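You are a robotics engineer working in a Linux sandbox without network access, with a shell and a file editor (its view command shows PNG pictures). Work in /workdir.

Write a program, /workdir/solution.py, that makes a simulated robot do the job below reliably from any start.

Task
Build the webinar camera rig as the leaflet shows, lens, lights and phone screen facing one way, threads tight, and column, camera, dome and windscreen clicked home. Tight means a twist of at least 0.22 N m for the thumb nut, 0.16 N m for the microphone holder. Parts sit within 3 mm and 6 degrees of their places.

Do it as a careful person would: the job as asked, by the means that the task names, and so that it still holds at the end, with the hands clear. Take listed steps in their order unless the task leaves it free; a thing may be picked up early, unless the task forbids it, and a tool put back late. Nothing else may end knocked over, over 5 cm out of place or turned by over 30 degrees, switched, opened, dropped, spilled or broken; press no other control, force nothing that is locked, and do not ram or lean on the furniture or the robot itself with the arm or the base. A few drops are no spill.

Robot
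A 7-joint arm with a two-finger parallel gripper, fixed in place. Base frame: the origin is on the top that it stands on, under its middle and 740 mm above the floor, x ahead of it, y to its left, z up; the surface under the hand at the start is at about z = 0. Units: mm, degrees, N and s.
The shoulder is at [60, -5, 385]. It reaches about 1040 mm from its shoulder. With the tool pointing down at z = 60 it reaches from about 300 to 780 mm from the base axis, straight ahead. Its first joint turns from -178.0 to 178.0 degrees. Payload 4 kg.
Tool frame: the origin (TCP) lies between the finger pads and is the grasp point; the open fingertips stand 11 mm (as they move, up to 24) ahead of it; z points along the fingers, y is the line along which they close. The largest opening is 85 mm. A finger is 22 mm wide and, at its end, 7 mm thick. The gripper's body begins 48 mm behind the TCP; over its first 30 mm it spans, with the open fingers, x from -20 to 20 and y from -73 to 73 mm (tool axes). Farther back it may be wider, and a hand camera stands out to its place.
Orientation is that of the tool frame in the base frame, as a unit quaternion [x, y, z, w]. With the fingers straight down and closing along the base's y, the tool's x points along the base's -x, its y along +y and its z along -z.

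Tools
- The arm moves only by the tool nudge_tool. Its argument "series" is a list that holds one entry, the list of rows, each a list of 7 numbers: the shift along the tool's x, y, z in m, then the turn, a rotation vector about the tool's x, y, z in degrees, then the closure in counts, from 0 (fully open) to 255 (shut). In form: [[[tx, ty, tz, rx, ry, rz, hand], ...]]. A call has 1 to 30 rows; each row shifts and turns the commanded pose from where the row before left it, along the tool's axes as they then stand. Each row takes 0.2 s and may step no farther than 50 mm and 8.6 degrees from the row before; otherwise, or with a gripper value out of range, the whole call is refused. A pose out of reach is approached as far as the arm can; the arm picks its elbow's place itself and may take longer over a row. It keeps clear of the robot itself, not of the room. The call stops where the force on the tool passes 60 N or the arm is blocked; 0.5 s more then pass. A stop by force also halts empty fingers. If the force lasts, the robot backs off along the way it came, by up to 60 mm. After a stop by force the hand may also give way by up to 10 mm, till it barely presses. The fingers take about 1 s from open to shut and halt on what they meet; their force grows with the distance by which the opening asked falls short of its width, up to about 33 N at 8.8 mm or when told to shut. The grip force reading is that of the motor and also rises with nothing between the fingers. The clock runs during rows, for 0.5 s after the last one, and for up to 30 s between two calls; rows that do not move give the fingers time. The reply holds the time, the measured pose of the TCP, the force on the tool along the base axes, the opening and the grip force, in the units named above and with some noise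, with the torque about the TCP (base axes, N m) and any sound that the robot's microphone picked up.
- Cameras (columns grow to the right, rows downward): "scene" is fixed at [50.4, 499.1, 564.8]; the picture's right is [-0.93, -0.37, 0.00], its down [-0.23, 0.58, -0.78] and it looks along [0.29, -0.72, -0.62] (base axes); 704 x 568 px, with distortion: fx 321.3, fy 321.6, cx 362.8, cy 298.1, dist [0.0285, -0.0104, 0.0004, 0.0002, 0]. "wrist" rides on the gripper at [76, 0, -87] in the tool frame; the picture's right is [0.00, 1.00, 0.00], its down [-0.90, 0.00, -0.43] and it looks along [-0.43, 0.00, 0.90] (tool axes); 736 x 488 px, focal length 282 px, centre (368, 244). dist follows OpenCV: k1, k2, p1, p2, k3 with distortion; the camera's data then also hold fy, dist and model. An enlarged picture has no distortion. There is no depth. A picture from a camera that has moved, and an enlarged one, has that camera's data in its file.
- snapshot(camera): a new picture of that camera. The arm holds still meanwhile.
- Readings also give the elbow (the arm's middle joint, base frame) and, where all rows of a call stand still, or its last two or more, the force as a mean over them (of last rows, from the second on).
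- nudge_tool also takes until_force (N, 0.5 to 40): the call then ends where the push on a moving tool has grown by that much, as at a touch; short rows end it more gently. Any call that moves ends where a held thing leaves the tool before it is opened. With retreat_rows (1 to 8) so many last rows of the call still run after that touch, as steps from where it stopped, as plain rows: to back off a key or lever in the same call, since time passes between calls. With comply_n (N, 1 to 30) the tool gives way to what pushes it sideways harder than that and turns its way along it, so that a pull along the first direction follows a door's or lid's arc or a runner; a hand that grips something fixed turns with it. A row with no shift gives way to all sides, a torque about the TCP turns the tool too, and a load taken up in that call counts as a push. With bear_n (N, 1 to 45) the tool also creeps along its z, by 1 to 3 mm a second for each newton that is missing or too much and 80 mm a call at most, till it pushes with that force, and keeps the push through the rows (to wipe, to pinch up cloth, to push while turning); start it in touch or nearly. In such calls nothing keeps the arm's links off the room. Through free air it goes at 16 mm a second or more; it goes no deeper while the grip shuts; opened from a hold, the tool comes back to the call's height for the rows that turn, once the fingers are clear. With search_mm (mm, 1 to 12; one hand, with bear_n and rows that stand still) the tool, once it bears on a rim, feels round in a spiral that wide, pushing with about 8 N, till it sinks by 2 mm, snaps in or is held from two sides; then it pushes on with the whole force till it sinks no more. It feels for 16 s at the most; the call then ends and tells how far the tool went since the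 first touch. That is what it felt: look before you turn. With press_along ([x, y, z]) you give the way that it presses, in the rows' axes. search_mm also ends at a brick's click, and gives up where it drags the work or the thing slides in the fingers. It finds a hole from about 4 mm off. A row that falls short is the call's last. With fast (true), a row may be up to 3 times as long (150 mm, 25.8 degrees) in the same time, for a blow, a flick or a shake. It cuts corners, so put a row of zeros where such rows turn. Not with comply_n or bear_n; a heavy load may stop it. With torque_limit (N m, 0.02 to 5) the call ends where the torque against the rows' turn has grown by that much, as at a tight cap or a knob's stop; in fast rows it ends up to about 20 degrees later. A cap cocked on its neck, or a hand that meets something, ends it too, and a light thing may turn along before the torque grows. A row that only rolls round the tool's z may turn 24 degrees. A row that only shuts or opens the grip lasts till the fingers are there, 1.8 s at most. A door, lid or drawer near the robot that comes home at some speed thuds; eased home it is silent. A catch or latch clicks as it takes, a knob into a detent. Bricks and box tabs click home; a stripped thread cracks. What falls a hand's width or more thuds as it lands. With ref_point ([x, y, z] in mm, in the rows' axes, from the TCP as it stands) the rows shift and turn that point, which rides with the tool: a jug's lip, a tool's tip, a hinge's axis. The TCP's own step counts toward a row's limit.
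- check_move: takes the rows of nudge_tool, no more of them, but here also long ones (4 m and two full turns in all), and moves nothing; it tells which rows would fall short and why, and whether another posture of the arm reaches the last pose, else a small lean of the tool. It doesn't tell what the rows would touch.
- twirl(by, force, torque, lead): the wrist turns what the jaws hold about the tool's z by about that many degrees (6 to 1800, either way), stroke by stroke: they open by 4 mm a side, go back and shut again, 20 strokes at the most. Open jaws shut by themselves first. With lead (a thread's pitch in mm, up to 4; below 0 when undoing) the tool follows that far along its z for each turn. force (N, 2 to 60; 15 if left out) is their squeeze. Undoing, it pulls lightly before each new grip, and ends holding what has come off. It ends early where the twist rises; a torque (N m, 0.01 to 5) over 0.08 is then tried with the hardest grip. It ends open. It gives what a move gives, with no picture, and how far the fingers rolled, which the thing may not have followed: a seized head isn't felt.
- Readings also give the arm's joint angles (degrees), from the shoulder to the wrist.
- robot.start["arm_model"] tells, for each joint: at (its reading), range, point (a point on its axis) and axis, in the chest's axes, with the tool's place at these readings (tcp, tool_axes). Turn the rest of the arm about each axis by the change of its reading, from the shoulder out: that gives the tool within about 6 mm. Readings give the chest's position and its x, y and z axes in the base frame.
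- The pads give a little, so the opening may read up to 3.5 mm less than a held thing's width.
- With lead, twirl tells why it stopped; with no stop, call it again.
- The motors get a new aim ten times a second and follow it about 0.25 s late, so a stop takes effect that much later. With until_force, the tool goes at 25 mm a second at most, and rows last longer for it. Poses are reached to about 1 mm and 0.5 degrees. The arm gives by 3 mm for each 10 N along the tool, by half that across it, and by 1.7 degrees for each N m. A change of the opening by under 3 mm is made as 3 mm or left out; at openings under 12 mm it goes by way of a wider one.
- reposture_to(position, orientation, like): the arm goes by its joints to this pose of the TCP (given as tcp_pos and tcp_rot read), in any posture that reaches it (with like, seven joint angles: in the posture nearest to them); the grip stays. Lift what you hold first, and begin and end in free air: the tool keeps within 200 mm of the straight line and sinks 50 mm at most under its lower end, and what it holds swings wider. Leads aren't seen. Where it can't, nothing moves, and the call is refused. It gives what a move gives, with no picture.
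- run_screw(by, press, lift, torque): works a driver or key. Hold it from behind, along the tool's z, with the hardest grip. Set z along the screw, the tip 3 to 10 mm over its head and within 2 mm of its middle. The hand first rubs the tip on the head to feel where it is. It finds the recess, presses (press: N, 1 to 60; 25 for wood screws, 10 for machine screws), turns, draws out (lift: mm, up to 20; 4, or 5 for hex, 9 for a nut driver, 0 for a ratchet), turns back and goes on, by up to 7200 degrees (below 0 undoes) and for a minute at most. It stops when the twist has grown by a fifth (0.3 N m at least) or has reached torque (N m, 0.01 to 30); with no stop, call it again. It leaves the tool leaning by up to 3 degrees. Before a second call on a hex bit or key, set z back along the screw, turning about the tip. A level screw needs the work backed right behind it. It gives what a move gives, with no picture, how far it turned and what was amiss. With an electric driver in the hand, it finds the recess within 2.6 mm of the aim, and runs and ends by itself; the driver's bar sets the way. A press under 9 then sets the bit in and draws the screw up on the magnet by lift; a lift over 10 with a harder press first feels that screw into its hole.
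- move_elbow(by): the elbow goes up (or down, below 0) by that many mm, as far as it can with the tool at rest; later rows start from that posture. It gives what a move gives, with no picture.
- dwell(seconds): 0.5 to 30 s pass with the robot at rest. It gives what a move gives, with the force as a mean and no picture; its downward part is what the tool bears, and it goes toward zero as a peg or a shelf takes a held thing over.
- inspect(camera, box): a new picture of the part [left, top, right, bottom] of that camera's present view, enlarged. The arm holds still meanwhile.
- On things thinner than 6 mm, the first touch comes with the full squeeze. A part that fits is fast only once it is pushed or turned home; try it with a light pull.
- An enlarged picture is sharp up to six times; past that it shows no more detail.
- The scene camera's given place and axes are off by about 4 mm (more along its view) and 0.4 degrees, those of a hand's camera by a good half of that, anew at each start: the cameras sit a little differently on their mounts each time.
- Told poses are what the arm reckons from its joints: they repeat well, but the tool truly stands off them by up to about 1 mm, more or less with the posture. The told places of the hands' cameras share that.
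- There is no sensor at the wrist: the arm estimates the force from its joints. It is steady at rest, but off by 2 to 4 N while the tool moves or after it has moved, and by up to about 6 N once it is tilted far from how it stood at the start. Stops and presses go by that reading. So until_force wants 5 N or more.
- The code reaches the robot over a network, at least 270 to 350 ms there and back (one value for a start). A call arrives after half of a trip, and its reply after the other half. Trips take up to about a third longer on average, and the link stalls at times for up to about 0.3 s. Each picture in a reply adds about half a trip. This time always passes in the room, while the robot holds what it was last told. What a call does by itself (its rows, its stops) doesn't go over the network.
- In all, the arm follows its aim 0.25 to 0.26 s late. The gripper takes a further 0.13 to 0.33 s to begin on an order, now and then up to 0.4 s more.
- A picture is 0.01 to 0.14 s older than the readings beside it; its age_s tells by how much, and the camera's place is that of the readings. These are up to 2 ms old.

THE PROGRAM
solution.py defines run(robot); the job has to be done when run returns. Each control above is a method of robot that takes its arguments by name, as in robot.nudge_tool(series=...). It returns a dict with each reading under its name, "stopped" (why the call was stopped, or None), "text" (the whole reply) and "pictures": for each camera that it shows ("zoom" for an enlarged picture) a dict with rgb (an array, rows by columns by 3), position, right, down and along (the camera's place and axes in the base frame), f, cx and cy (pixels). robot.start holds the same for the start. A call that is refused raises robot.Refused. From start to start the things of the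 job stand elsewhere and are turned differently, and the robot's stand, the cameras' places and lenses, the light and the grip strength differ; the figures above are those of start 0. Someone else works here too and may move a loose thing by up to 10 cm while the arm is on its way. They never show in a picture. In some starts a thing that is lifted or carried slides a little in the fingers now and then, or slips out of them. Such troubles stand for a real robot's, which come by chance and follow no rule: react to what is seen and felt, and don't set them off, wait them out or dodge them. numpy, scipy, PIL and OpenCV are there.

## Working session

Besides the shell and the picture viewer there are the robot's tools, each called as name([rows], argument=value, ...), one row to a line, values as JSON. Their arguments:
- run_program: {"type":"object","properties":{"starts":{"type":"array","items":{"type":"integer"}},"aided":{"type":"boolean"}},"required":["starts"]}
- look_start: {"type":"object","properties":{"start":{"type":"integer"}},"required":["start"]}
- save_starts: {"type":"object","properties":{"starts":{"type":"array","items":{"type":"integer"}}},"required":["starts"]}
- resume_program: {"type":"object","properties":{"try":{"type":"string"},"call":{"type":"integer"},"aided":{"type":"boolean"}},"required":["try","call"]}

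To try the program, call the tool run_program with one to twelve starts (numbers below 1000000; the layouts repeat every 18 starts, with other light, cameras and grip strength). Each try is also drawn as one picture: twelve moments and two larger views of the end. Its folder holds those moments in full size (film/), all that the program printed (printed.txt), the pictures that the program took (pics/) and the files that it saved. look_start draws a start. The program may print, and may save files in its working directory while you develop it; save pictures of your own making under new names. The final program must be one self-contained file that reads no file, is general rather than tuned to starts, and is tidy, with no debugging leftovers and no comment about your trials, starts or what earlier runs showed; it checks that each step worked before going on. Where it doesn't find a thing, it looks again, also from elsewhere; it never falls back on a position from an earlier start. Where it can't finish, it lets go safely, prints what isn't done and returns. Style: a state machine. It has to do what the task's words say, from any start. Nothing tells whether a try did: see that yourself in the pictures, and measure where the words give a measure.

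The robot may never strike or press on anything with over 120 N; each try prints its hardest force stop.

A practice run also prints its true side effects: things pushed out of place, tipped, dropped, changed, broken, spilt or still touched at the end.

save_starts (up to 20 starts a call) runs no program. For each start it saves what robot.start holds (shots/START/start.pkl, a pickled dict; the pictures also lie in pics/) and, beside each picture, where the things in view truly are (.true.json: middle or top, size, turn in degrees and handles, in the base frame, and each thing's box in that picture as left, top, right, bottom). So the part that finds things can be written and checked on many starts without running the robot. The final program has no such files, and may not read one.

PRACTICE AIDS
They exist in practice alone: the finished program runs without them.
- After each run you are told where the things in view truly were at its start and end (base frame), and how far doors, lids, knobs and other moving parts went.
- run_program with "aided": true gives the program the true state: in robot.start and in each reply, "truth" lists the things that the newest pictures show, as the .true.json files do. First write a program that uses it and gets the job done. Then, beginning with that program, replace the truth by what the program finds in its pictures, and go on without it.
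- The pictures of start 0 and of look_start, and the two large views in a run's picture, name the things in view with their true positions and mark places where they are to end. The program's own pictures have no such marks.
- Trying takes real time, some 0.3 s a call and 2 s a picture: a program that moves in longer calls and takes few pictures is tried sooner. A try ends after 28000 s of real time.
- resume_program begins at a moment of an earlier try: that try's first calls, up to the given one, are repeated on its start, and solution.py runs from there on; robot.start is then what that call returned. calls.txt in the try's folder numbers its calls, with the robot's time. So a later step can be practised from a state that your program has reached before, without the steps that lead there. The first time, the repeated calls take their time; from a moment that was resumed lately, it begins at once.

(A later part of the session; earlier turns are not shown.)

View /workdir/tmp/a.jpg

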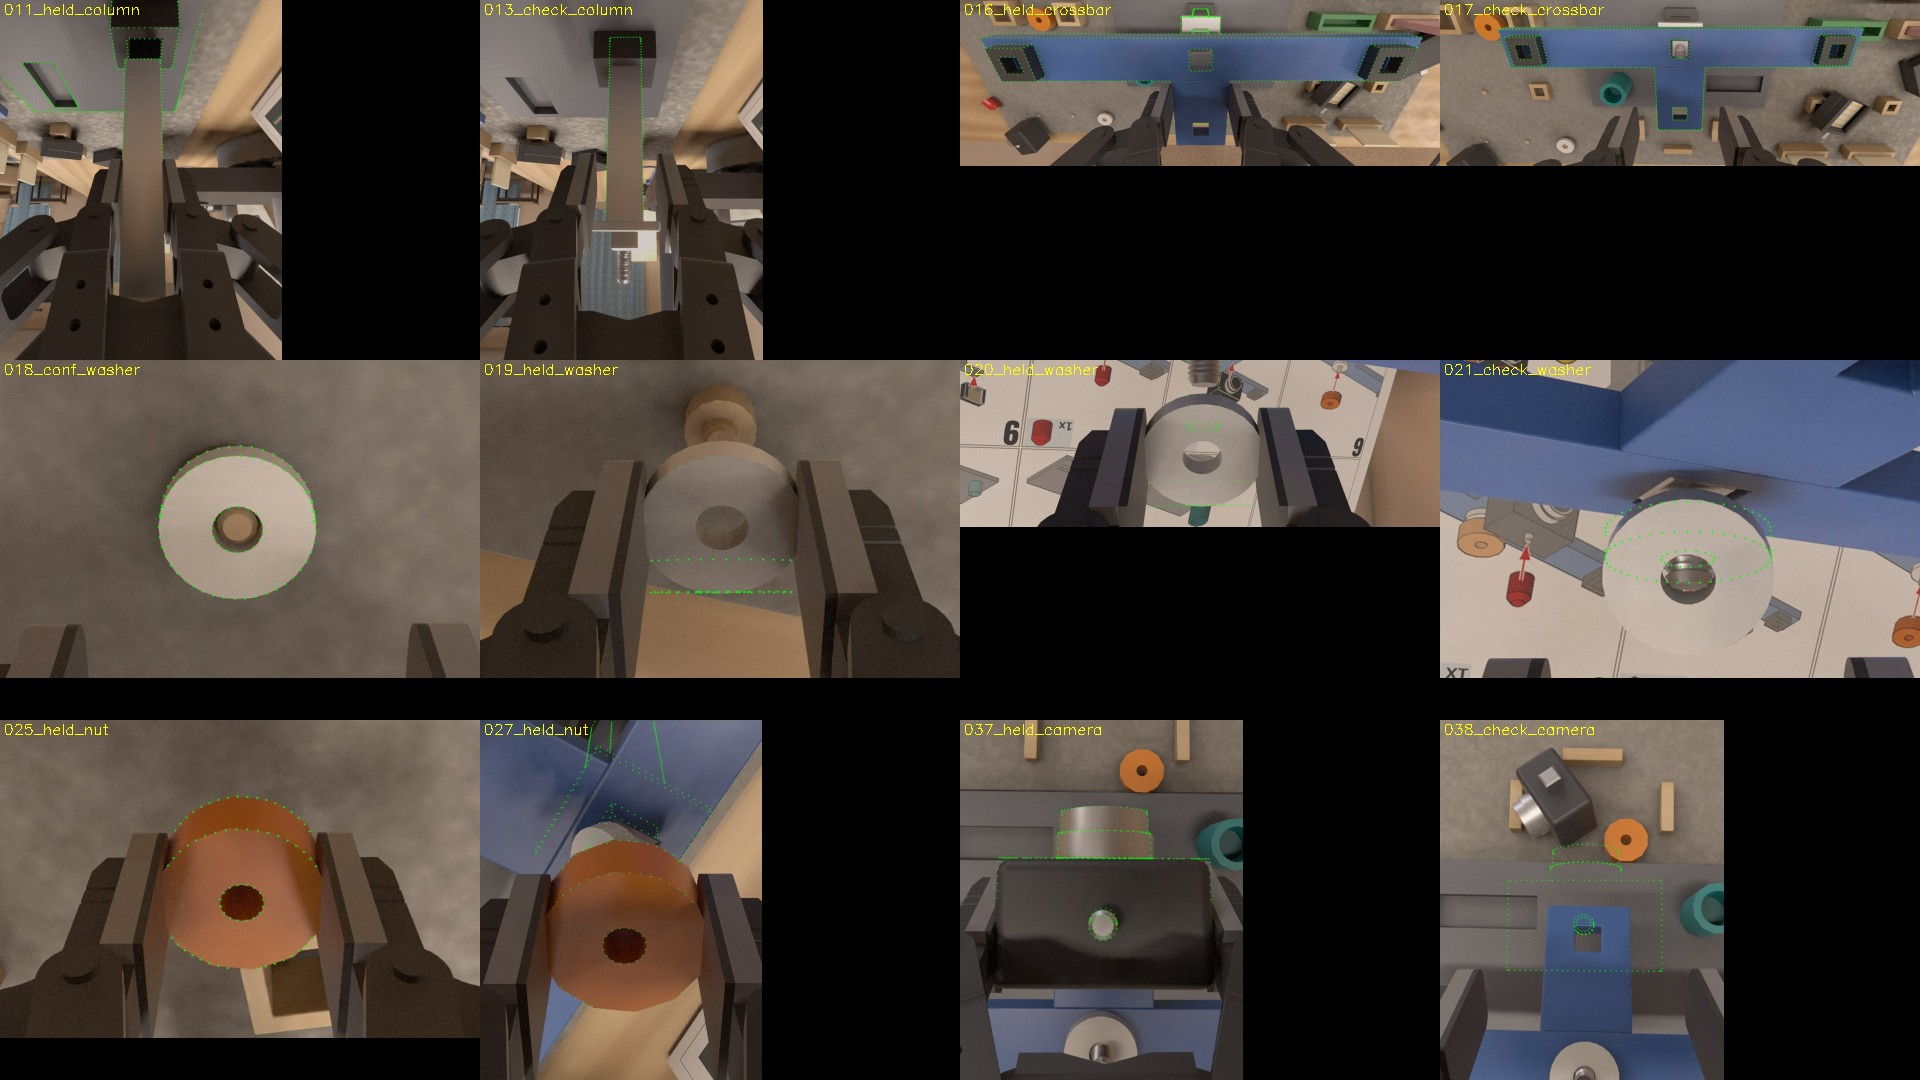

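```bash
cd /workdir; wc -l src/*.py; ls runs | tail -20; ls dev tmp | head -100
```

```text
    94 src/a_geometry.py
   205 src/b_solids.py
    58 src/c_parts.py
    48 src/d_hand.py
   195 src/e_views.py
   189 src/f_search.py
    92 src/g_arm.py
    72 src/h_room.py
   261 src/i_motion.py
   171 src/j_finding.py
   195 src/k_bench.py
   290 src/l_grasps.py
    29 src/m_steps.py
   245 src/n_builder.py
  2144 total
008_start2
008_start3
008_start4
008_start5
008_start6
008_start7
008_start8
009_start10
009_start11
009_start12
009_start13
009_start14
009_start15
009_start16
009_start17
009_start9
010_start15
011_start14
012_start14
012_start2
dev:
base0.py
build.py
ed.py
kin0.py
lib.py
show.py
t_collect.py
t_settle.py
t_survey.py
trace.py

tmp:
a.jpg
b.jpg
close12.pkl
close6.pkl
d1.py
f1.py
f2.py
f3.py
f4.py
f5.py
f6.py
f7.py
fake.py
found.pkl
g.py
k.py
k2.py
l1.py
l2.py
leaf.png
log.pkl
m1.py
m2.py
m3.py
mos.py
o.txt
o1.txt
o2.txt
p1.py
p2.py
pl.py
rect.py
s1.py
s2.py
s3.py
s4.py
s5.py
sc0.jpg
sc1.jpg
sc2.jpg
tr.py
v1.py
v2.py
v3.py
v4.py
wr0.jpg
wr1.jpg
wr2.jpg
```

```bash
cd /workdir; cat src/a_geometry.py src/b_solids.py src/c_parts.py
```

```text
import collections
import copy
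import functools
import itertools

import cv2
import numpy as np
from scipy.spatial.transform import Rotation

# ---------------------------------------------------------------- geometry
# Poses are 4x4 matrices, lengths are in mm, angles in degrees.

X, Y, Z = np.eye(3)
CORNERS = np.array(list(itertools.product((-1, 1), repeat=3)))


def unit(v):
    return v / np.maximum(np.linalg.norm(v, axis=-1, keepdims=True), 1e-9)


def pose(rot=None, pos=(0, 0, 0)):
    rot = np.eye(3) if rot is None else np.asarray(rot)
    pos = np.asarray(pos, float)
    out = np.zeros(np.broadcast_shapes(rot.shape[:-2], pos.shape[:-1]) + (4, 4))
    out[..., :3, :3], out[..., :3, 3], out[..., 3, 3] = rot, pos, 1
    return out


def shift(x=0, y=0, z=0):
    return pose(None, (x, y, z))


def turn(axis, degrees):
    vec = np.asarray(degrees, float)[..., None] * axis
    return pose(Rotation.from_rotvec(vec.reshape(-1, 3), degrees=True).as_matrix().reshape(vec.shape + (3,)))


def inverse(T):
    back = np.swapaxes(T[..., :3, :3], -1, -2)
    return pose(back, -np.einsum("...ij,...j->...i", back, T[..., :3, 3]))


def apply(T, points):
    return np.asarray(points, float) @ np.swapaxes(T[..., :3, :3], -1, -2) + (
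        T[:3, 3] if T.ndim == 2 else T[..., None, :3, 3])


def moved(T, by):
    out = T.copy()
    out[..., :3, 3] += by
    return out


def turned_about(T, point, rotvec):
    """T, turned by a rotation vector (radians) about a point."""
    rot = Rotation.from_rotvec(rotvec).as_matrix()
    return pose(rot, point - np.einsum("...ij,...j->...i", rot, point)) @ T


def angle(u, v):
    return np.degrees(np.arccos(np.clip(np.sum(unit(u) * unit(v), -1), -1, 1)))


def turn_between(A, B):
    trace = np.sum(A[..., :3, :3] * B[..., :3, :3], (-1, -2))
    return np.degrees(np.arccos(np.clip((trace - 1) / 2, -1, 1)))


def swing(u, v):
    """The shortest rotation vector that takes direction u to direction v."""
    axis = np.cross(u, v)
    if np.linalg.norm(axis) < 1e-6:
        axis = np.cross(u, [0.36, 0.48, 0.8])
    return unit(axis) * np.radians(angle(u, v))


def blend(A, B, shares):
    shares = np.asarray(shares, float)[:, None]
    vec = Rotation.from_matrix(A[:3, :3].T @ B[:3, :3]).as_rotvec()
    return pose(A[:3, :3] @ Rotation.from_rotvec(shares * vec).as_matrix(),
                A[:3, 3] + shares * (B[:3, 3] - A[:3, 3]))


def sphere_points(count):
    k = np.arange(count) + 0.5
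    z, phi = 1 - 2 * k / count, k * np.pi * (1 + 5 ** 0.5)
    return np.stack([np.sqrt(1 - z * z) * np.cos(phi), np.sqrt(1 - z * z) * np.sin(phi), z], 1)


def spread(low, high, gap, least=1):
    count = max(least, int(round((high - low) / gap)))
    return low + (np.arange(count) + 0.5) / count * (high - low)


# ------------------------------------------------------------------ solids
# A shape is made of boxes and turned bodies; those without paint are holes.

class Box:
    def __init__(self, x, y, z, paint=None):
        spans = [(-s / 2, s / 2) if np.isscalar(s) else s for s in (x, y, z)]
        self.low, self.high = np.array(spans, float).T
        self.paint = paint

    def at(self, x=0, y=0):
        low, high = self.low + (x, y, 0), self.high + (x, y, 0)
        return Box(*zip(low, high), self.paint)

    def corners(self, margin=0.0):
        return (self.low + self.high) / 2 + ((self.high - self.low) / 2 + margin) * CORNERS

    def inside(self, p):
        return np.all((p > self.low) & (p < self.high), -1)

    def planes(self):
        return np.vstack([np.eye(3), -np.eye(3)]), np.r_[self.high, -self.low]

    def edges(self, gap):
        """Runs of edge points: place, tangent, and the two facets' normals if the edge is smooth."""
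        for k in range(3):
            i, j = (k + 1) % 3, (k + 2) % 3
            for a, b in itertools.product((self.low, self.high), repeat=2):
                along = spread(self.low[k], self.high[k], gap, 2)
                points = np.outer(along, np.eye(3)[k])
                points[:, i], points[:, j] = a[i], b[j]
                yield points, np.eye(3)[k], np.zeros(3), np.zeros(3)

    def skin(self, gap):
        for k in range(3):
            for side, sign in ((self.low, -1), (self.high, 1)):
                axes = [[side[k]] if i == k else spread(self.low[i], self.high[i], gap) for i in range(3)]
                yield np.array(list(itertools.product(*axes))), sign * np.eye(3)[k]


class Lathe:
    FACETS = 40

    def __init__(self, profile, paint=None, place=None):
        self.radii, self.heights = np.array(profile, float).T
        self.paint = paint
        self.place = np.eye(4) if place is None else place

    def at(self, x=0, y=0):
        return Lathe(list(zip(self.radii, self.heights)), self.paint, shift(x, y) @ self.place)

    def inside(self, p):
        p = apply(inverse(self.place), p)
        return np.hypot(p[..., 0], p[..., 1]) < np.interp(p[..., 2], self.heights, self.radii, -1, -1)

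    def ring(self, radius, height, phi):
        phi, radius, height = np.broadcast_arrays(phi, radius, height)
        return np.stack([radius * np.cos(phi), radius * np.sin(phi), height], -1).reshape(-1, 3)

    def bands(self):
        for k in range(len(self.radii) - 1):
            r, z = self.radii[k:k + 2], self.heights[k:k + 2]
            yield r, z, unit(np.array([z[1] - z[0], r[0] - r[1]])), np.hypot(r[1] - r[0], z[1] - z[0])

    def planes(self):
        phi = np.arange(20) * np.pi / 10
        normals, offsets = [np.array([Z, -Z])], [[self.heights[-1], -self.heights[0]]]
        for r, z, normal, _ in self.bands():
            normals.append(self.ring(*normal, phi))
            offsets.append(np.full(20, normal @ (0.99 * r[0], z[0])))
        normals = np.vstack(normals) @ self.place[:3, :3].T
        return normals, np.concatenate(offsets) + normals @ self.place[:3, 3]

    def edges(self, gap):
        rot = self.place[:3, :3].T
        for radius, height in zip(self.radii, self.heights):
            if radius > 1:
                phi = spread(0, 2 * np.pi, gap / radius, 16)
                yield (apply(self.place, self.ring(radius, height, phi)),
                       self.ring(1, 0, phi + np.pi / 2) @ rot, np.zeros(3), np.zeros(3))
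        if self.paint:
            phi, half = spread(0, 2 * np.pi, 2 * np.pi / self.FACETS), np.pi / self.FACETS
            for r, z, normal, length in self.bands():
                for s in spread(0, 1, gap / length):
                    yield (apply(self.place, self.ring(np.interp(s, (0, 1), r), np.interp(s, (0, 1), z), phi)),
                           self.ring(-normal[1], normal[0], phi) @ rot,
                           self.ring(*normal, phi - half) @ rot, self.ring(*normal, phi + half) @ rot)

    def skin(self, gap):
        rot = self.place[:3, :3].T
        for r, z, normal, length in self.bands():
            for s in spread(0, 1, gap / length):
                radius = np.interp(s, (0, 1), r)
                phi = spread(0, 2 * np.pi, gap / radius, 8)
                yield apply(self.place, self.ring(radius, np.interp(s, (0, 1), z), phi)), self.ring(*normal, phi) @ rot
        for end, sign in ((0, -1), (-1, 1)):
            for radius in spread(0, self.radii[end], gap):
                phi = spread(0, 2 * np.pi, gap / max(radius, 0.1), 4)
                yield apply(self.place, self.ring(radius, self.heights[end], phi)), sign * Z @ rot


def rod(radius, low, high, paint=None, place=None):
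    return Lathe([(radius, low), (radius, high)], paint, place)


def gather(runs):
    runs = [np.broadcast_arrays(*run) for run in runs]
    return [np.concatenate(column) for column in zip(*runs)]


class Shape:
    """A rigid thing, with sample points on its edges and on its painted skin."""

    def __init__(self, *pieces, gap=2.0, skin_gap=4.0):
        self.pieces, self.skin_gap = pieces, skin_gap
        self.solids = [piece for piece in pieces if piece.paint]
        self.round = all(isinstance(piece, Lathe) for piece in pieces)
        self.paints = list(dict.fromkeys(piece.paint for piece in self.solids))
        planes = [piece.planes() for piece in self.solids]
        self.normals, self.offsets = (np.concatenate(column) for column in zip(*planes))
        self.starts = np.cumsum([0] + [len(offsets) for _, offsets in planes])[:-1]
        self.sample_edges(gap)
        self.sample_skin(skin_gap)
        self.outlines = [gather(piece.edges(1000))[0] if isinstance(piece, Lathe) else piece.corners() for piece in self.solids]
        self.cloud = np.vstack([self.skin, self.edge[~self.smooth][::2]])
        self.low, self.high = self.edge.min(0), self.edge.max(0)
        self.middle = (self.low + self.high) / 2
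        self.radius = np.linalg.norm(self.edge - self.middle, axis=1).max()

    def box(self, margin=0.0):
        """The corners of a box round the shape."""
        return self.middle + (self.high - self.middle + margin) * CORNERS

    def paint_at(self, p):
        """At each point the number of its paint, from 1 on, or 0 in the air."""
        found = np.zeros(p.shape[:-1], int)
        for piece in self.pieces:
            found[piece.inside(p)] = self.paints.index(piece.paint) + 1 if piece.paint else 0
        return found

    def sample_edges(self, gap):
        point, tangent, left, right = gather(run for piece in self.pieces for run in piece.edges(gap))
        across = unit(np.cross(tangent, [0.36, 0.48, 0.8]))
        phi = np.arange(24)[:, None, None] * np.pi / 12 + 0.1
        round_it = self.paint_at(point + 0.2 * (np.cos(phi) * across + np.sin(phi) * np.cross(tangent, across)))
        filled = np.sum(round_it > 0, 0)
        mixed = np.any((round_it > 0) & (round_it != round_it.max(0)), 0)
        smooth = np.any(left != 0, 1)
        keep = (filled > 0) & (filled < 24) & (smooth | mixed | (np.abs(filled - 12) > 1))
        self.edge, self.tangent, self.smooth = point[keep], tangent[keep], smooth[keep]
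        self.left, self.right = left[keep], right[keep]

    def sample_skin(self, gap):
        point, normal, paint = gather((p, n, np.full((1, 3), self.paints.index(piece.paint) + 1))
                                      for piece in self.solids for p, n in piece.skin(gap))
        keep = (self.paint_at(point + 0.2 * normal) == 0) & (self.paint_at(point - 0.2 * normal) == paint[:, 0])
        self.skin, self.skin_normal, self.skin_paint = point[keep], normal[keep], paint[keep, 0] - 1

    def distance(self, points):
        """About how far the points lie outside; holes count as filled."""
        return np.maximum.reduceat(points @ self.normals.T - self.offsets, self.starts, axis=-1).min(-1)

    def hides(self, points, eye, grow=-0.25):
        """Whether the shape stands between each point and the eye."""
        outside = points @ self.normals.T - self.offsets - grow
        rate = (eye - points) @ self.normals.T
        rate[np.abs(rate) < 1e-9] = 1e-9
        crossing = -outside / rate
        enter = np.maximum.reduceat(np.where(rate < 0, crossing, 0), self.starts, axis=1)
        leave = np.minimum.reduceat(np.where(rate > 0, crossing, 1), self.starts, axis=1)
        return np.any(np.maximum(enter, 0) < np.minimum(leave, 1), 1)

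    def edges_seen(self, eye):
        ray = eye - self.edge
        outline = np.sum(self.left * ray, 1) * np.sum(self.right * ray, 1) <= 0
        index = np.flatnonzero(outline)
        return index[~self.hides(self.edge[index], eye)]

    def skin_seen(self, eye):
        index = np.flatnonzero(np.sum(self.skin_normal * unit(eye - self.skin), 1) > 0.2)
        return index[~self.hides(self.skin[index], eye)]

    def looks(self):
        """For each of SIGHTS, equally many seen points on edges and skin, and how much of each is seen."""
        rows = []
        for sight in SIGHTS:
            eye = self.middle + sight * max(350, 5 * self.radius)
            edge, skin = self.edges_seen(eye), self.skin_seen(eye)
            length = np.linalg.norm(np.cross(self.tangent[edge], sight), axis=1)
            area = np.maximum(self.skin_normal[skin] @ sight, 0)
            edge, skin = edge[drawn(length, 120)], skin[drawn(area, 90)]
            rows.append((self.edge[edge], self.tangent[edge], self.skin[skin], self.skin_paint[skin],
                         length.sum(), area.sum()))
        edge, tangent, skin, paint, length, area = (np.array(column, np.float32) for column in zip(*rows))
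        return edge, tangent, skin, paint, length / length.mean(), area / area.mean()


SIGHTS = sphere_points(140)


def drawn(weights, count):
    """So many indices, spread evenly by weight."""
    return np.searchsorted(np.cumsum(weights), spread(0, weights.sum(), weights.sum() / count))


# ------------------------------------------------------------------- parts
# Each part's frame: origin under its middle as built in, z up, the front towards -y.

FORWARD = turn(X, 90)
SHAPES = {
    "base": Shape(
        Box(260, 160, (2, 16), "slate"), Box(38, 38, (16, 36), "black").at(0, 45),
        Lathe([(4, 16), (4, 25.8), (3, 27)], "metal").at(-85, -40),
        Box(20.8, 20.8, (16, 36)).at(0, 45), Box(80, 26, (8, 16)).at(80, -40), gap=3, skin_gap=7),
    "holder": Shape(rod(16.7, 0, 40, "teal"), rod(11.7, 16, 40), rod(4.3, 0, 12)),
    "column": Shape(
        Box(20, 20, (0, 120), "metal"), Box(35.6, 35.6, (120, 124), "metal"), Box(14, 14, (124, 132), "metal"),
        Lathe([(4, 132), (4, 154), (3.2, 155)], "metal")),
    "crossbar": Shape(
        Box(270, 30, (0, 10), "blue"), Box(40, (-75, -15), (0, 10), "blue"),
        Box(22, 22, (10, 18), "black").at(-115), Box(22, 22, (10, 18), "black").at(115),
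        Box(14.8, 14.8, (0, 10)), Box(12.6, 12.6, (0, 10)).at(0, -58),
        Box(11, 11, (0, 18)).at(-115), Box(11, 11, (0, 18)).at(115), gap=2.5, skin_gap=5),
    "washer": Shape(rod(14, 0, 5, "white"), rod(4.5, 0, 5), skin_gap=3),
    "nut": Shape(rod(16.7, 4, 18, "orange"), rod(9, 0, 4, "orange"), rod(4.3, 0, 18)),
    "camera": Shape(
        Box(58, 34, (9, 47), "black"), Box(12, 12, (0, 9), "metal"), Lathe([(3.6, 47), (3.6, 54), (2.6, 55)], "metal"),
        rod(15, 17, 25, "metal", shift(z=28) @ FORWARD), rod(14, 25, 32, "metal", shift(z=28) @ FORWARD)),
    "dome": Shape(Lathe([(8.9, 0), (8.9, 18.2), (4.9, 23)], "red"), rod(3.7, 0, 9), gap=1.5, skin_gap=3),
    "light": Shape(
        Box(74, (-2, 12), (17, 73), "black"), Box(74, (-12, -2), (17, 23), "black"),
        Box((-37, -27), (-12, -2), (23, 73), "black"), Box((27, 37), (-12, -2), (23, 73), "black"),
        Box(60, (-2, -1), (24.5, 71.3), "lamp"), Box(10, 10, (0, 17), "metal"), Box(64, (-8, -2), (23, 73))),
    "diffuser": Shape(Box(61.8, 4.2, (0, 66), "cream")),
    "cradle": Shape(Box(78, 24, (0, 34), "green"), Box(67.8, 10.8, (6, 34))),
    "microphone": Shape(rod(11, 0, 61, "metal"), Lathe([(9.5, 61), (9.5, 85.7), (7.5, 88)], "black")),
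    "phone": Shape(Box(66, 9, (0, 134), "pink"), Box(62, (-4.5, -3.5), (3, 131), "black"), gap=3, skin_gap=6),
    "windscreen": Shape(Lathe([(18, 0), (18, 26), (16, 35.5), (3, 41)], "yellow"), rod(9.8, 0, 26)),
}


# The board's frame: origin on the desk under its middle, turned like the base on it.
BOARD_HALF, BOARD_TOP, JOB_HALF_WIDTH = np.array([410, 165]), 8.0, 560
BASE_ON_BOARD = shift(0, 45, BOARD_TOP)
MAT = Shape(Box(*2 * BOARD_HALF, (0, BOARD_TOP), "mat"), gap=8, skin_gap=20)
POCKETS = [((-300, 90), 23.4, 23.4, 20), ((-200, 90), 21.4, 21.4, 22), ((-210, -15), 13.4, 13.4, 10),
           ((210, -30), 11.4, 11.4, 18), ((320, -30), 11.4, 11.4, 18), ((210, -120), 63.4, 5.6, 22),
           ((320, -120), 63.4, 5.6, 22), ((320, 85), 67.6, 10.8, 22)]
RACK = Shape(
    *(Box(w + 12, d + 12, (8, 8 + h), "wood").at(*at) for at, w, d, h in POCKETS),
    *(Box(w, d, (8, 8 + h)).at(*at) for at, w, d, h in POCKETS),
    *(Box(10, 44, (8, 20), "wood").at(x, -82) for x in (-60, 60)), Box(48, 10, (8, 20), "wood").at(0, -122),
    *(rod(3, 8, 11, "wood").at(*at) for at in ((-300, -20), (-330, -115), (-260, -115))),
    rod(3, 8, 21, "wood").at(-190, -115), gap=2.5)
SHAPES["leaflet"] = Shape(Box(420, (0, 3), (4, 306), "paper"), gap=8, skin_gap=12)
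LEAFLET_LEAN = turn(X, -30)
# Where on the board the kit keeps its parts.
HOMES = {"crossbar": [shift(0, -82, 20)], "washer": [shift(-190, -115, 16)], "phone": [shift(320, 85, 8)],
         "diffuser": [shift(x, -120, 8) for x in (210, 320)], "light": [shift(x, -30, 9) for x in (210, 320)],
         "camera": [shift(-210, -15, 9)], "column": [shift(-200, 90, 8)], "microphone": [shift(-300, 90, 8)]}
RACKED = ("crossbar", "washer", "phone", "diffuser")
```

```bash
cd /workdir; cat src/d_hand.py src/e_views.py src/f_search.py
```

```text
# -------------------------------------------------------------------- hand

FULL_OPENING = 85.0
EYE = shift(76, 0, -87) @ turn(Y, -25.55) @ turn(Z, 90)


def fingertip(opening):
    """How far the fingertips stand ahead of the TCP; the linkage swings them forward as it shuts."""
    return np.sqrt(57.15 ** 2 - (opening / 2 - 5.5) ** 2) - 33


def finger_boxes(opening):
    half, tip = opening / 2, fingertip(opening)
    boxes = []
    for side in (1, -1):
        for width, inner, outer, back, front in ((22, 0, 7.5, -38, 0), (22, 0, 13.5, -42, -5), (34, -2, 32, -56, -41)):
            boxes.append(Box(width, sorted((side * (half + inner), side * (half + outer))),
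                             (tip + back, tip + front), "hand"))
    return boxes + [Box(40, 2 * min(73, half + 52), (tip - 72, tip - 56), "hand"),
                    Box(40, 146, (-100, tip - 72), "hand")]


BODY_BOXES = [Box(78, 84, (-205, -97), "hand"), Box(92, 92, (-330, -205), "hand"),
              Box((-58, -28), 44, (-136, -84), "hand"), Box((30, 102), 30, (-132, -83), "hand"),
              Box((30, 84), 96, (-177, -137), "hand")]
_FINGERS = {}


def fingers(opening):
    key = int(round(opening))
    if key not in _FINGERS:
        _FINGERS[key] = Shape(*finger_boxes(key), gap=30, skin_gap=60)
    return _FINGERS[key]


class PadLines:
    """The lines of the fully open fingers that stand out in the hand camera's pictures."""

    ENDS = np.array([[(-11, 42.5, -25), (-11, 42.5, 4)], [(-6, 42.5, 10.2), (5, 42.5, 10.2)],
                     [(11, 43, 6.4), (11, 48, 6.4)], [(11, 43.8, -26), (11, 43.8, 4)],
                     [(11, 49, -26), (11, 49, -4)], [(11, 44.5, -27.3), (11, 48.3, -27.3)]])

    def __init__(self):
        ends = np.concatenate([self.ENDS, self.ENDS * (1, -1, 1)]) + (0.7, 0, -0.1)
        self.edge = np.concatenate([np.linspace(a, b, 10) for a, b in ends])
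        self.tangent = np.repeat(unit(ends[:, 1] - ends[:, 0]), 10, 0)


# ------------------------------------------------------------------- views

class Mount:
    """What the hand camera's told place is off by, in its own axes."""

    def __init__(self):
        self.error = np.zeros(6)
        self.fix = np.eye(4)

    def set(self, error):
        self.error = error
        self.fix = pose(Rotation.from_rotvec(error[3:]).as_matrix(), error[:3])


class View:
    def __init__(self, picture, tool, opening, mount):
        axes = np.column_stack([picture["right"], picture["down"], picture["along"]])
        self.told = pose(Rotation.from_matrix(axes).as_matrix(), picture["position"])
        self.tool, self.opening, self.mount = tool, opening, mount
        if tool is not None:
            self.tool = pose(self.told[:3, :3] @ EYE[:3, :3].T, tool[:3, 3])
            self.told = self.tool @ EYE
        self.f, self.centre = picture["f"], np.array([picture["cx"], picture["cy"]]) - 0.5
        self.rgb = np.ascontiguousarray(picture["rgb"], np.uint8)
        self.size = np.array(self.rgb.shape[1::-1])
        self.cache = {}

    @property
    def camera(self):
        return self.told @ self.mount.fix

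    @property
    def eye(self):
        return self.camera[:3, 3]

    def project(self, points):
        camera = self.camera
        local = (points - camera[:3, 3]) @ camera[:3, :3]
        depth = np.maximum(local[..., 2], 1e-3)
        return local[..., :2] * (self.f / depth)[..., None] + self.centre, depth

    def rays(self, pixels):
        flat = (pixels - self.centre) / self.f
        return np.concatenate([flat, np.ones_like(flat[..., :1])], -1) @ self.camera[:3, :3].T

    def on_plane(self, pixels, height):
        rays = self.rays(pixels)
        return self.eye + rays * ((height - self.eye[2]) / np.minimum(rays[..., 2:], -1e-3))

    def in_frame(self, pixels, border=3):
        return np.all((pixels > border) & (pixels < self.size - 1 - border), -1)

    def shows(self, points, blockers=(), finger_margin=1.5):
        """Which points lie in the picture, with neither the fingers nor a blocker in front."""
        seen = self.in_frame(self.project(points)[0])
        hand = [] if self.tool is None or self.opening is None else [(fingers(self.opening), self.tool, finger_margin)]
        for shape, T, grow in hand + [(*b, -0.3) for b in blockers]:
            index, back = np.flatnonzero(seen), inverse(T)
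            if len(index):
                seen[index] = ~shape.hides(apply(back, points[index]), apply(back, self.eye), grow)
        return seen

    def free(self):
        """A mask of the pixels that the hand doesn't cover."""
        mask = np.ones(self.rgb.shape[:2], np.float32)
        for box in finger_boxes(self.opening) if self.tool is not None else ():
            corners = apply(self.tool, box.corners(1.5))
            cv2.fillConvexPoly(mask, cv2.convexHull(np.clip(self.project(corners)[0], -3e4, 3e4).astype(np.int32)), 0)
        return mask

    def tones(self, level):
        """The picture on a scale that evens out bright and dark edges, halved `level` times."""
        if level not in self.cache:
            if level == 0:
                self.cache[0] = cv2.GaussianBlur(np.log(self.rgb.astype(np.float32) + 30), (0, 0), 0.7)
            else:
                self.cache[level] = cv2.pyrDown(self.tones(level - 1))
        return self.cache[level]


def sample(image, pixels):
    flat = np.ascontiguousarray(pixels.reshape(-1, pixels.shape[-2], 2), np.float32)
    values = cv2.remap(image, flat, None, cv2.INTER_LINEAR, borderMode=cv2.BORDER_REPLICATE)
    return values.reshape(pixels.shape[:-1] + image.shape[2:])


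def edges_in_view(shape, T, view, blockers=(), most=400):
    index = shape.edges_seen(apply(inverse(T), view.eye))
    index = index[view.shows(apply(T, shape.edge[index]), blockers)]
    if len(index) > most:
        index = index[np.linspace(0, len(index) - 1, most).astype(int)]
    return index


def measure_edges(shape, T, view, index, reach):
    """Looks across each model edge, up to `reach` mm, for the picture's edge.

    Gives the points, the directions in which they were measured, the gaps in mm and the edges' strength.
    """
    points = apply(T, shape.edge[index])
    pixels, depth = view.project(points)
    along = view.project(points + 0.5 * shape.tangent[index] @ T[:3, :3].T)[0] - pixels
    per_mm = view.f / depth
    upright = np.linalg.norm(along, axis=1) > 0.08 * per_mm
    along = unit(along)
    across = along[:, ::-1] * (1, -1)
    span = max(reach * np.median(per_mm), 2.0)
    level = int(np.clip(np.log2(span / 5), 0, 3))
    steps = np.arange(-9, 10)
    step = span / 7
    grid = (pixels[:, None, None] + steps[:, None, None] * step * across[:, None, None]
            + np.array([-1.3, 0, 1.3])[:, None] * 2 ** level * along[:, None, None])
    profile = sample(view.tones(level), grid.reshape(len(index), -1, 2) / 2 ** level)
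    profile = profile.reshape(len(index), len(steps), 3, 3).mean(2)
    slope = (profile[:, 2:] - profile[:, :-2]) * (2 ** level / (2 * step))
    grey = slope.mean(-1)
    strength = np.sqrt(grey ** 2 + 3 * np.mean((slope - grey[..., None]) ** 2, -1))
    middle = strength[:, 1:-1]
    peak = (middle >= strength[:, :-2]) & (middle > strength[:, 2:])
    merit = peak * middle ** 2 / (middle ** 2 + 0.03 ** 2) * middle ** 0.3 * np.exp(-0.5 * (steps[2:-2] / 4.5) ** 2)
    best, rows = merit.argmax(1), np.arange(len(index))
    before, top, after = (strength[rows, best + k] for k in range(3))
    offset = steps[2:-2][best] + 0.5 * (before - after) / np.minimum(before - 2 * top + after, -1e-9)
    found = upright & (merit[rows, best] > 0)
    flat = (pixels - view.centre) / view.f
    direction = np.column_stack([across, -np.sum(across * flat, 1)]) @ view.camera[:3, :3].T
    trust = found * top ** 2 / (top ** 2 + 0.02 ** 2)
    return points, direction, np.where(found, offset, 0) * step / per_mm, trust, span / np.median(per_mm)


def edge_equations(shape, T, view, index, reach, pivot):
    """Weighted equations for a small shift and turn (about the pivot) of the shape."""
    points, direction, gap, trust, reach = measure_edges(shape, T, view, index, reach)
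    noise = np.hypot(0.12, 0.3 * np.linalg.norm(points - view.eye, axis=1) / view.f)
    weight = trust / (1 + (gap / (0.35 * reach)) ** 2) ** 2 / noise ** 2 * min(1, 40 / len(index))
    return np.hstack([direction, np.cross(points - pivot, direction)]), gap, weight


def nudged(T, pivot, step):
    return moved(turned_about(T, pivot, step[3:]), step[:3])


def leeway(mm, degrees, axes=np.eye(3)):
    """The weights of a guess that is good to so many mm and degrees along and about the axes."""
    weights = np.zeros((6, 6))
    weights[:3, :3] = axes / np.square(mm) @ axes.T
    weights[3:, 3:] = axes / np.square(np.radians(degrees)) @ axes.T
    return weights


def refine(shape, T, views, reaches=(4, 2.5, 1.5, 1, 0.7), prior=None, guess=None, blockers=(), pivot=None, most=400):
    """Fits the shape's edges to the pictures, held to the guess by the prior's weights."""
    prior = leeway(15, 25) if prior is None else prior
    guess = T if guess is None else guess
    pivot = shape.middle if pivot is None else pivot
    for reach in reaches:
        seen = [(view, edges_in_view(shape, T, view, blockers, most)) for view in views]
        for _ in range(2):
            centre = apply(T, pivot)
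            drift = np.r_[centre - apply(guess, pivot), Rotation.from_matrix(T[:3, :3] @ guess[:3, :3].T).as_rotvec()]
            A, b = prior.copy(), -prior @ drift
            for view, index in seen:
                if len(index) > 5:
                    J, gap, weight = edge_equations(shape, T, view, index, reach, centre)
                    A += J.T * weight @ J
                    b += J.T @ (weight * gap)
            T = nudged(T, centre, np.linalg.solve(A, b))
    return T


def calibrate(views, board, fixed, reaches=(5, 4, 3, 2, 1.5, 1, 1, 0.7)):
    """Fits the camera's mount and the board's pose to the fingers and to the things that are fixed to the board."""
    mount, pads, priors = views[0].mount, PadLines(), (leeway([1.5, 1.5, 3], 0.25), leeway([50, 50, 0.7], [0.08, 0.08, 9]))
    for reach in np.repeat(reaches, 2):
        centre = board[:3, 3]
        A = np.block([[priors[0], np.zeros((6, 6))], [np.zeros((6, 6)), priors[1]]])
        lean = Rotation.from_matrix(board[:3, :3]).apply(Z)
        b = -A @ np.r_[mount.error, 0, 0, centre[2], -lean[1], lean[0], 0]
        for view in views:
            shown = np.flatnonzero(view.in_frame(view.project(apply(view.tool, pads.edge))[0]))
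            seen = [(shape, board @ T, edges_in_view(shape, board @ T, view), 1) for shape, T in fixed]
            for shape, T, index, on_board in [*seen, (pads, view.tool, shown, 0)]:
                if len(index) > 20:
                    J, gap, weight = edge_equations(shape, T, view, index, reach if on_board else 0.7, centre)
                    turning = J[:, 3:] + np.cross(centre - view.eye, J[:, :3])
                    J = np.hstack([-J[:, :3] @ view.camera[:3, :3], -turning @ view.camera[:3, :3], on_board * J])
                    A += J.T * weight @ J
                    b += J.T @ (weight * gap)
        step = np.linalg.solve(A, b)
        mount.set(mount.error + step[:6])
        board = nudged(board, centre, step[6:])
    return board


# ------------------------------------------------- what pictures say of poses

# Hue, its tolerance and the least saturation, all against the grey of the mat.
HUES = {"red": (-8, 24, 0.45), "orange": (-54, 15, 0.6), "yellow": (-82, 14, 0.55), "green": (-141, 20, 0.3),
        "teal": (177, 20, 0.3), "blue": (123, 25, 0.25), "pink": (10, 40, 0.12), "wood": (-55, 22, 0.24)}


def ramp(values, low, high):
    return np.clip((values - low) / (high - low), 0, 1)


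def paint_evidence(tones, paint):
    """From -1 to 1, how much each pixel speaks for the paint."""
    light, red, blue = tones.mean(-1), tones[..., 0] - tones[..., 1], tones[..., 2] - tones[..., 1]
    chroma = np.hypot(red, blue)
    grey = ramp(chroma, 0.3, 0.16)
    if paint in HUES:
        hue, tolerance, least = HUES[paint]
        off = np.abs((np.degrees(np.arctan2(blue, red)) - hue + 180) % 360 - 180)
        return 2 * ramp(off, 1.3 * tolerance, 0.7 * tolerance) * ramp(chroma, 0.8 * least, 1.2 * least) - 1
    if paint == "black":
        return 1.7 * ramp(chroma, 0.45, 0.25) * ramp(2 * np.minimum(blue, 0.12) - light, 0.1, 0.55) - 0.9
    if paint == "metal":
        return grey * (0.6 + 0.8 * ramp(np.abs(light), 0.12, 0.5)) - 0.7
    if paint == "white":
        return 2 * grey * ramp(light, 0.2, 0.5) - 1
    if paint == "paper":
        return 1.6 * grey * ramp(light, 0.05, 0.35) - 0.6
    if paint == "lamp":
        return 2 * ramp(tones[..., 1], 0.05, 0.45) * ramp(red, 0.45, 0.3) - 1
    if paint == "cream":
        return 1.6 * ramp(red, 0.2, 0.1) * ramp(light - blue, 0.1, 0.35) * ramp(chroma, 0.5, 0.35) - 0.8
    return 0.8 * grey - 0.5


class Evidence:
    """A view's maps of paints and of edge directions, at any blur."""

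    def __init__(self, view, grey, distance):
        self.view, self.maps = view, {}
        self.level = int(np.clip(np.log2(view.f / distance / 1.4), 0, 2))
        self.per_mm = view.f / distance / 2 ** self.level
        self.free = self.halved(view.free, self.level)
        self.tones = np.log(self.halved(view.rgb.astype(np.float32), self.level) + 4) - grey.astype(np.float32)
        self.forget()

    def forget(self):
        self.open = cv2.copyMakeBorder(self.free, 1, 1, 1, 1, cv2.BORDER_CONSTANT)

    def explain(self, shape, T, filled=True):
        """Takes the pixels of a known thing, or only its outlines, out of all scores."""
        for outline in shape.outlines:
            pixels, depth = self.view.project(apply(T, outline))
            if depth.min() > 10:
                hull = cv2.convexHull(np.clip(8 * (pixels / 2 ** self.level + 1), -1e6, 1e6).astype(np.int32))
                cv2.polylines(self.open, [hull], True, 0, int(2 * self.per_mm) + 1, shift=3)
                if filled:
                    cv2.fillConvexPoly(self.open, hull, 0, shift=3)

    @staticmethod
    def halved(image, times):
        for _ in range(times):
            image = cv2.pyrDown(image)
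        return image

    def edges(self):
        """Thin edges as vectors of twice their angle, so that texture cancels out when blurred."""
        tones = self.view.tones(self.level)
        dx, dy = (cv2.Sobel(tones, -1, *order, scale=1 / 8) for order in ((1, 0), (0, 1)))
        dx, dy = (2 * d - d.mean(-1, keepdims=True) for d in (dx, dy))
        field = np.dstack([np.mean(dx * dx - dy * dy, -1), np.mean(2 * dx * dy, -1)])
        power = np.linalg.norm(field, axis=-1) + 1e-9
        half = np.arctan2(field[..., 1], field[..., 0]) / 2
        grid = np.dstack(np.meshgrid(*map(np.arange, power.shape[::-1])))
        step = np.dstack([np.cos(half), np.sin(half)])
        crest = (power >= sample(power, grid + step)) & (power > sample(power, grid - step))
        return -field * (crest * self.free / (power + 0.028 ** 2))[..., None]

    def blurred(self, what, mm):
        """The map of the edges or of some paints, one under the other, and its pixels per pixel of the view."""
        if what == "open":
            return self.open, self.open.shape[::-1], 0.5 ** self.level
        if (what, 0) not in self.maps:
            self.maps[what, 0] = [self.edges()] if what == "edges" else [
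                paint_evidence(self.tones, paint) * self.free for paint in what]
        if (what, mm) not in self.maps:
            sigma = max(mm * self.per_mm, 0.8)
            times = int(max(np.log2(sigma), 0))
            maps = [cv2.GaussianBlur(self.halved(m, times), (0, 0), 0.85 * sigma / 2 ** times) for m in self.maps[what, 0]]
            gain = 2.5 * sigma if what == "edges" else 1
            maps = [cv2.copyMakeBorder(m * np.float32(gain), 1, 1, 1, 1, cv2.BORDER_CONSTANT) for m in maps]
            self.maps[what, mm] = np.vstack(maps), maps[0].shape[1::-1], 0.5 ** (self.level + times)
        return self.maps[what, mm]

    def read(self, what, mm, flat, layer=0):
        """The map's values at points given on the camera's unit plane."""
        image, size, scale = self.blurred(what, mm)
        x, y = (np.clip(flat[k] * np.float32(self.view.f * scale) + np.float32(self.view.centre[k] * scale + 1),
                        0, size[k] - 1) for k in (0, 1))
        return cv2.remap(image, x, y + layer * size[1], cv2.INTER_LINEAR)

    def score(self, shape, poses, mm, stride=1):
        """How well the shape at each pose explains the picture's edges and paints, and what share of it is seen."""
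        edge, tangent, skin, paint, length, area = shape.looks
        seen = inverse(self.view.camera) @ poses
        sight = np.argmax((inverse(seen)[:, :3, 3] - shape.middle) @ SIGHTS.T, 1)
        rot, pos = seen[:, :3, :3].astype(np.float32), seen[:, :3, 3:].astype(np.float32)

        def turned(points):
            return np.moveaxis(rot @ np.swapaxes(points[sight, ::stride], 1, 2), 1, 0)

        def flattened(points):
            p = turned(points) + np.moveaxis(pos, 1, 0)
            return p[:2] / np.maximum(p[2], 1)

        skin, edge = flattened(skin), flattened(edge)
        paints = self.read(tuple(shape.paints), 0.6 * mm, skin, paint[sight, ::stride]) * self.read("open", 0, skin)
        shown = self.read("open", 0, edge)
        edges = (self.along_edges(edge, turned(tangent), mm) - 0.1) * shown
        return edges.mean(1) * length[sight] + 0.5 * paints.mean(1) * area[sight], shown.mean(1)

    def along_edges(self, flat, way, mm):
        """How well points that run some way (in the camera's axes) lie on the picture's edges."""
        dx, dy = way[:2] - flat * way[2]
        field = self.read("edges", mm, flat)
        along = (field[..., 0] * (dx * dx - dy * dy) + field[..., 1] * 2 * dx * dy) / (dx * dx + dy * dy + 1e-6)
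        return np.clip(along, -0.3, 1)


def rough_mount(views):
    """The shift of the camera on its mount that puts the open fingers where the pictures show them."""
    pads = PadLines()
    shifts = np.array(list(itertools.product(np.arange(-6, 6.1, 0.6), np.arange(-6, 6.1, 0.6), range(-10, 11))))
    points = np.moveaxis(apply(inverse(EYE), pads.edge) - shifts[:, None], 2, 0).astype(np.float32)
    way = (pads.tangent @ EYE[:3, :3]).T[:, None]
    merit = 0
    for view in views:
        evidence = Evidence(view, np.zeros(3), 200)
        evidence.free = 1
        merit = merit + evidence.along_edges(points[:2] / points[2], way, 0.8).mean(1)
    return np.r_[shifts[merit.argmax()], 0, 0, 0]


def scores(shape, poses, evidence, mm, stride=1):
    """The mean score in the views that show each pose; it counts for less where these are few."""
    batches = np.array_split(poses, len(poses) // 3000 + 1)
    total, shown = np.hstack([np.sum([e.score(shape, batch, mm, stride) for e in evidence], 0) for batch in batches])
    return total / np.sqrt((shown + 0.01) * np.maximum(shown, min(len(evidence), 2.5)))


def distinct(shape, poses, merits, count, apart):
    """The best poses of which no two are alike."""
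    order = np.argsort(-merits)[:400 * count]
    marks = apply(poses[order], np.array([shape.middle, shape.middle + Z * shape.radius, shape.middle + Y * shape.radius]))
    marks = marks[:, :2] if shape.round else marks
    left, chosen = np.ones(len(order), bool), []
    while left.any() and len(chosen) < count:
        k = left.argmax()
        chosen.append(order[k])
        left &= np.linalg.norm(marks - marks[k], axis=2).max(1) > apart
    return poses[chosen]


def evolve(shape, poses, rate, schedule, freedom=np.eye(6), brood=40):
    """Improves each pose by random steps; the schedule lists blur and step, in mm. `rate` takes poses and blur."""
    random = np.random.default_rng(0)
    rows = np.arange(len(poses))
    for blur, step in schedule:
        steps = random.normal(size=(len(poses), brood, 6)) * (random.random((len(poses), brood, 6)) < 0.55)
        steps *= step * random.uniform(0.3, 1.2, (len(poses), brood, 1))
        steps[:, 0] = 0
        steps = (steps @ freedom).reshape(-1, 6)
        parents = np.repeat(poses, brood, 0)
        young = moved(turned_about(parents, apply(parents, shape.middle[None])[:, 0], steps[:, 3:] * 1.4 / shape.radius),
                      steps[:, :3])
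        merits = rate(young, blur).reshape(-1, brood)
        poses = young.reshape(-1, brood, 4, 4)[rows, merits.argmax(1)]
    return poses, merits.max(1)


def standings(ups, step, round_shape):
    """Orientations with each of the shape's directions `ups` pointing up, turned all round in steps."""
    found = []
    for up in ups:
        yaws = np.arange(0, 360, 360 if round_shape and abs(up[2]) > 0.99 else step)
        found.append(turn(Z, yaws) @ pose(Rotation.from_rotvec(swing(up, Z)).as_matrix()))
    return np.concatenate(found)
```

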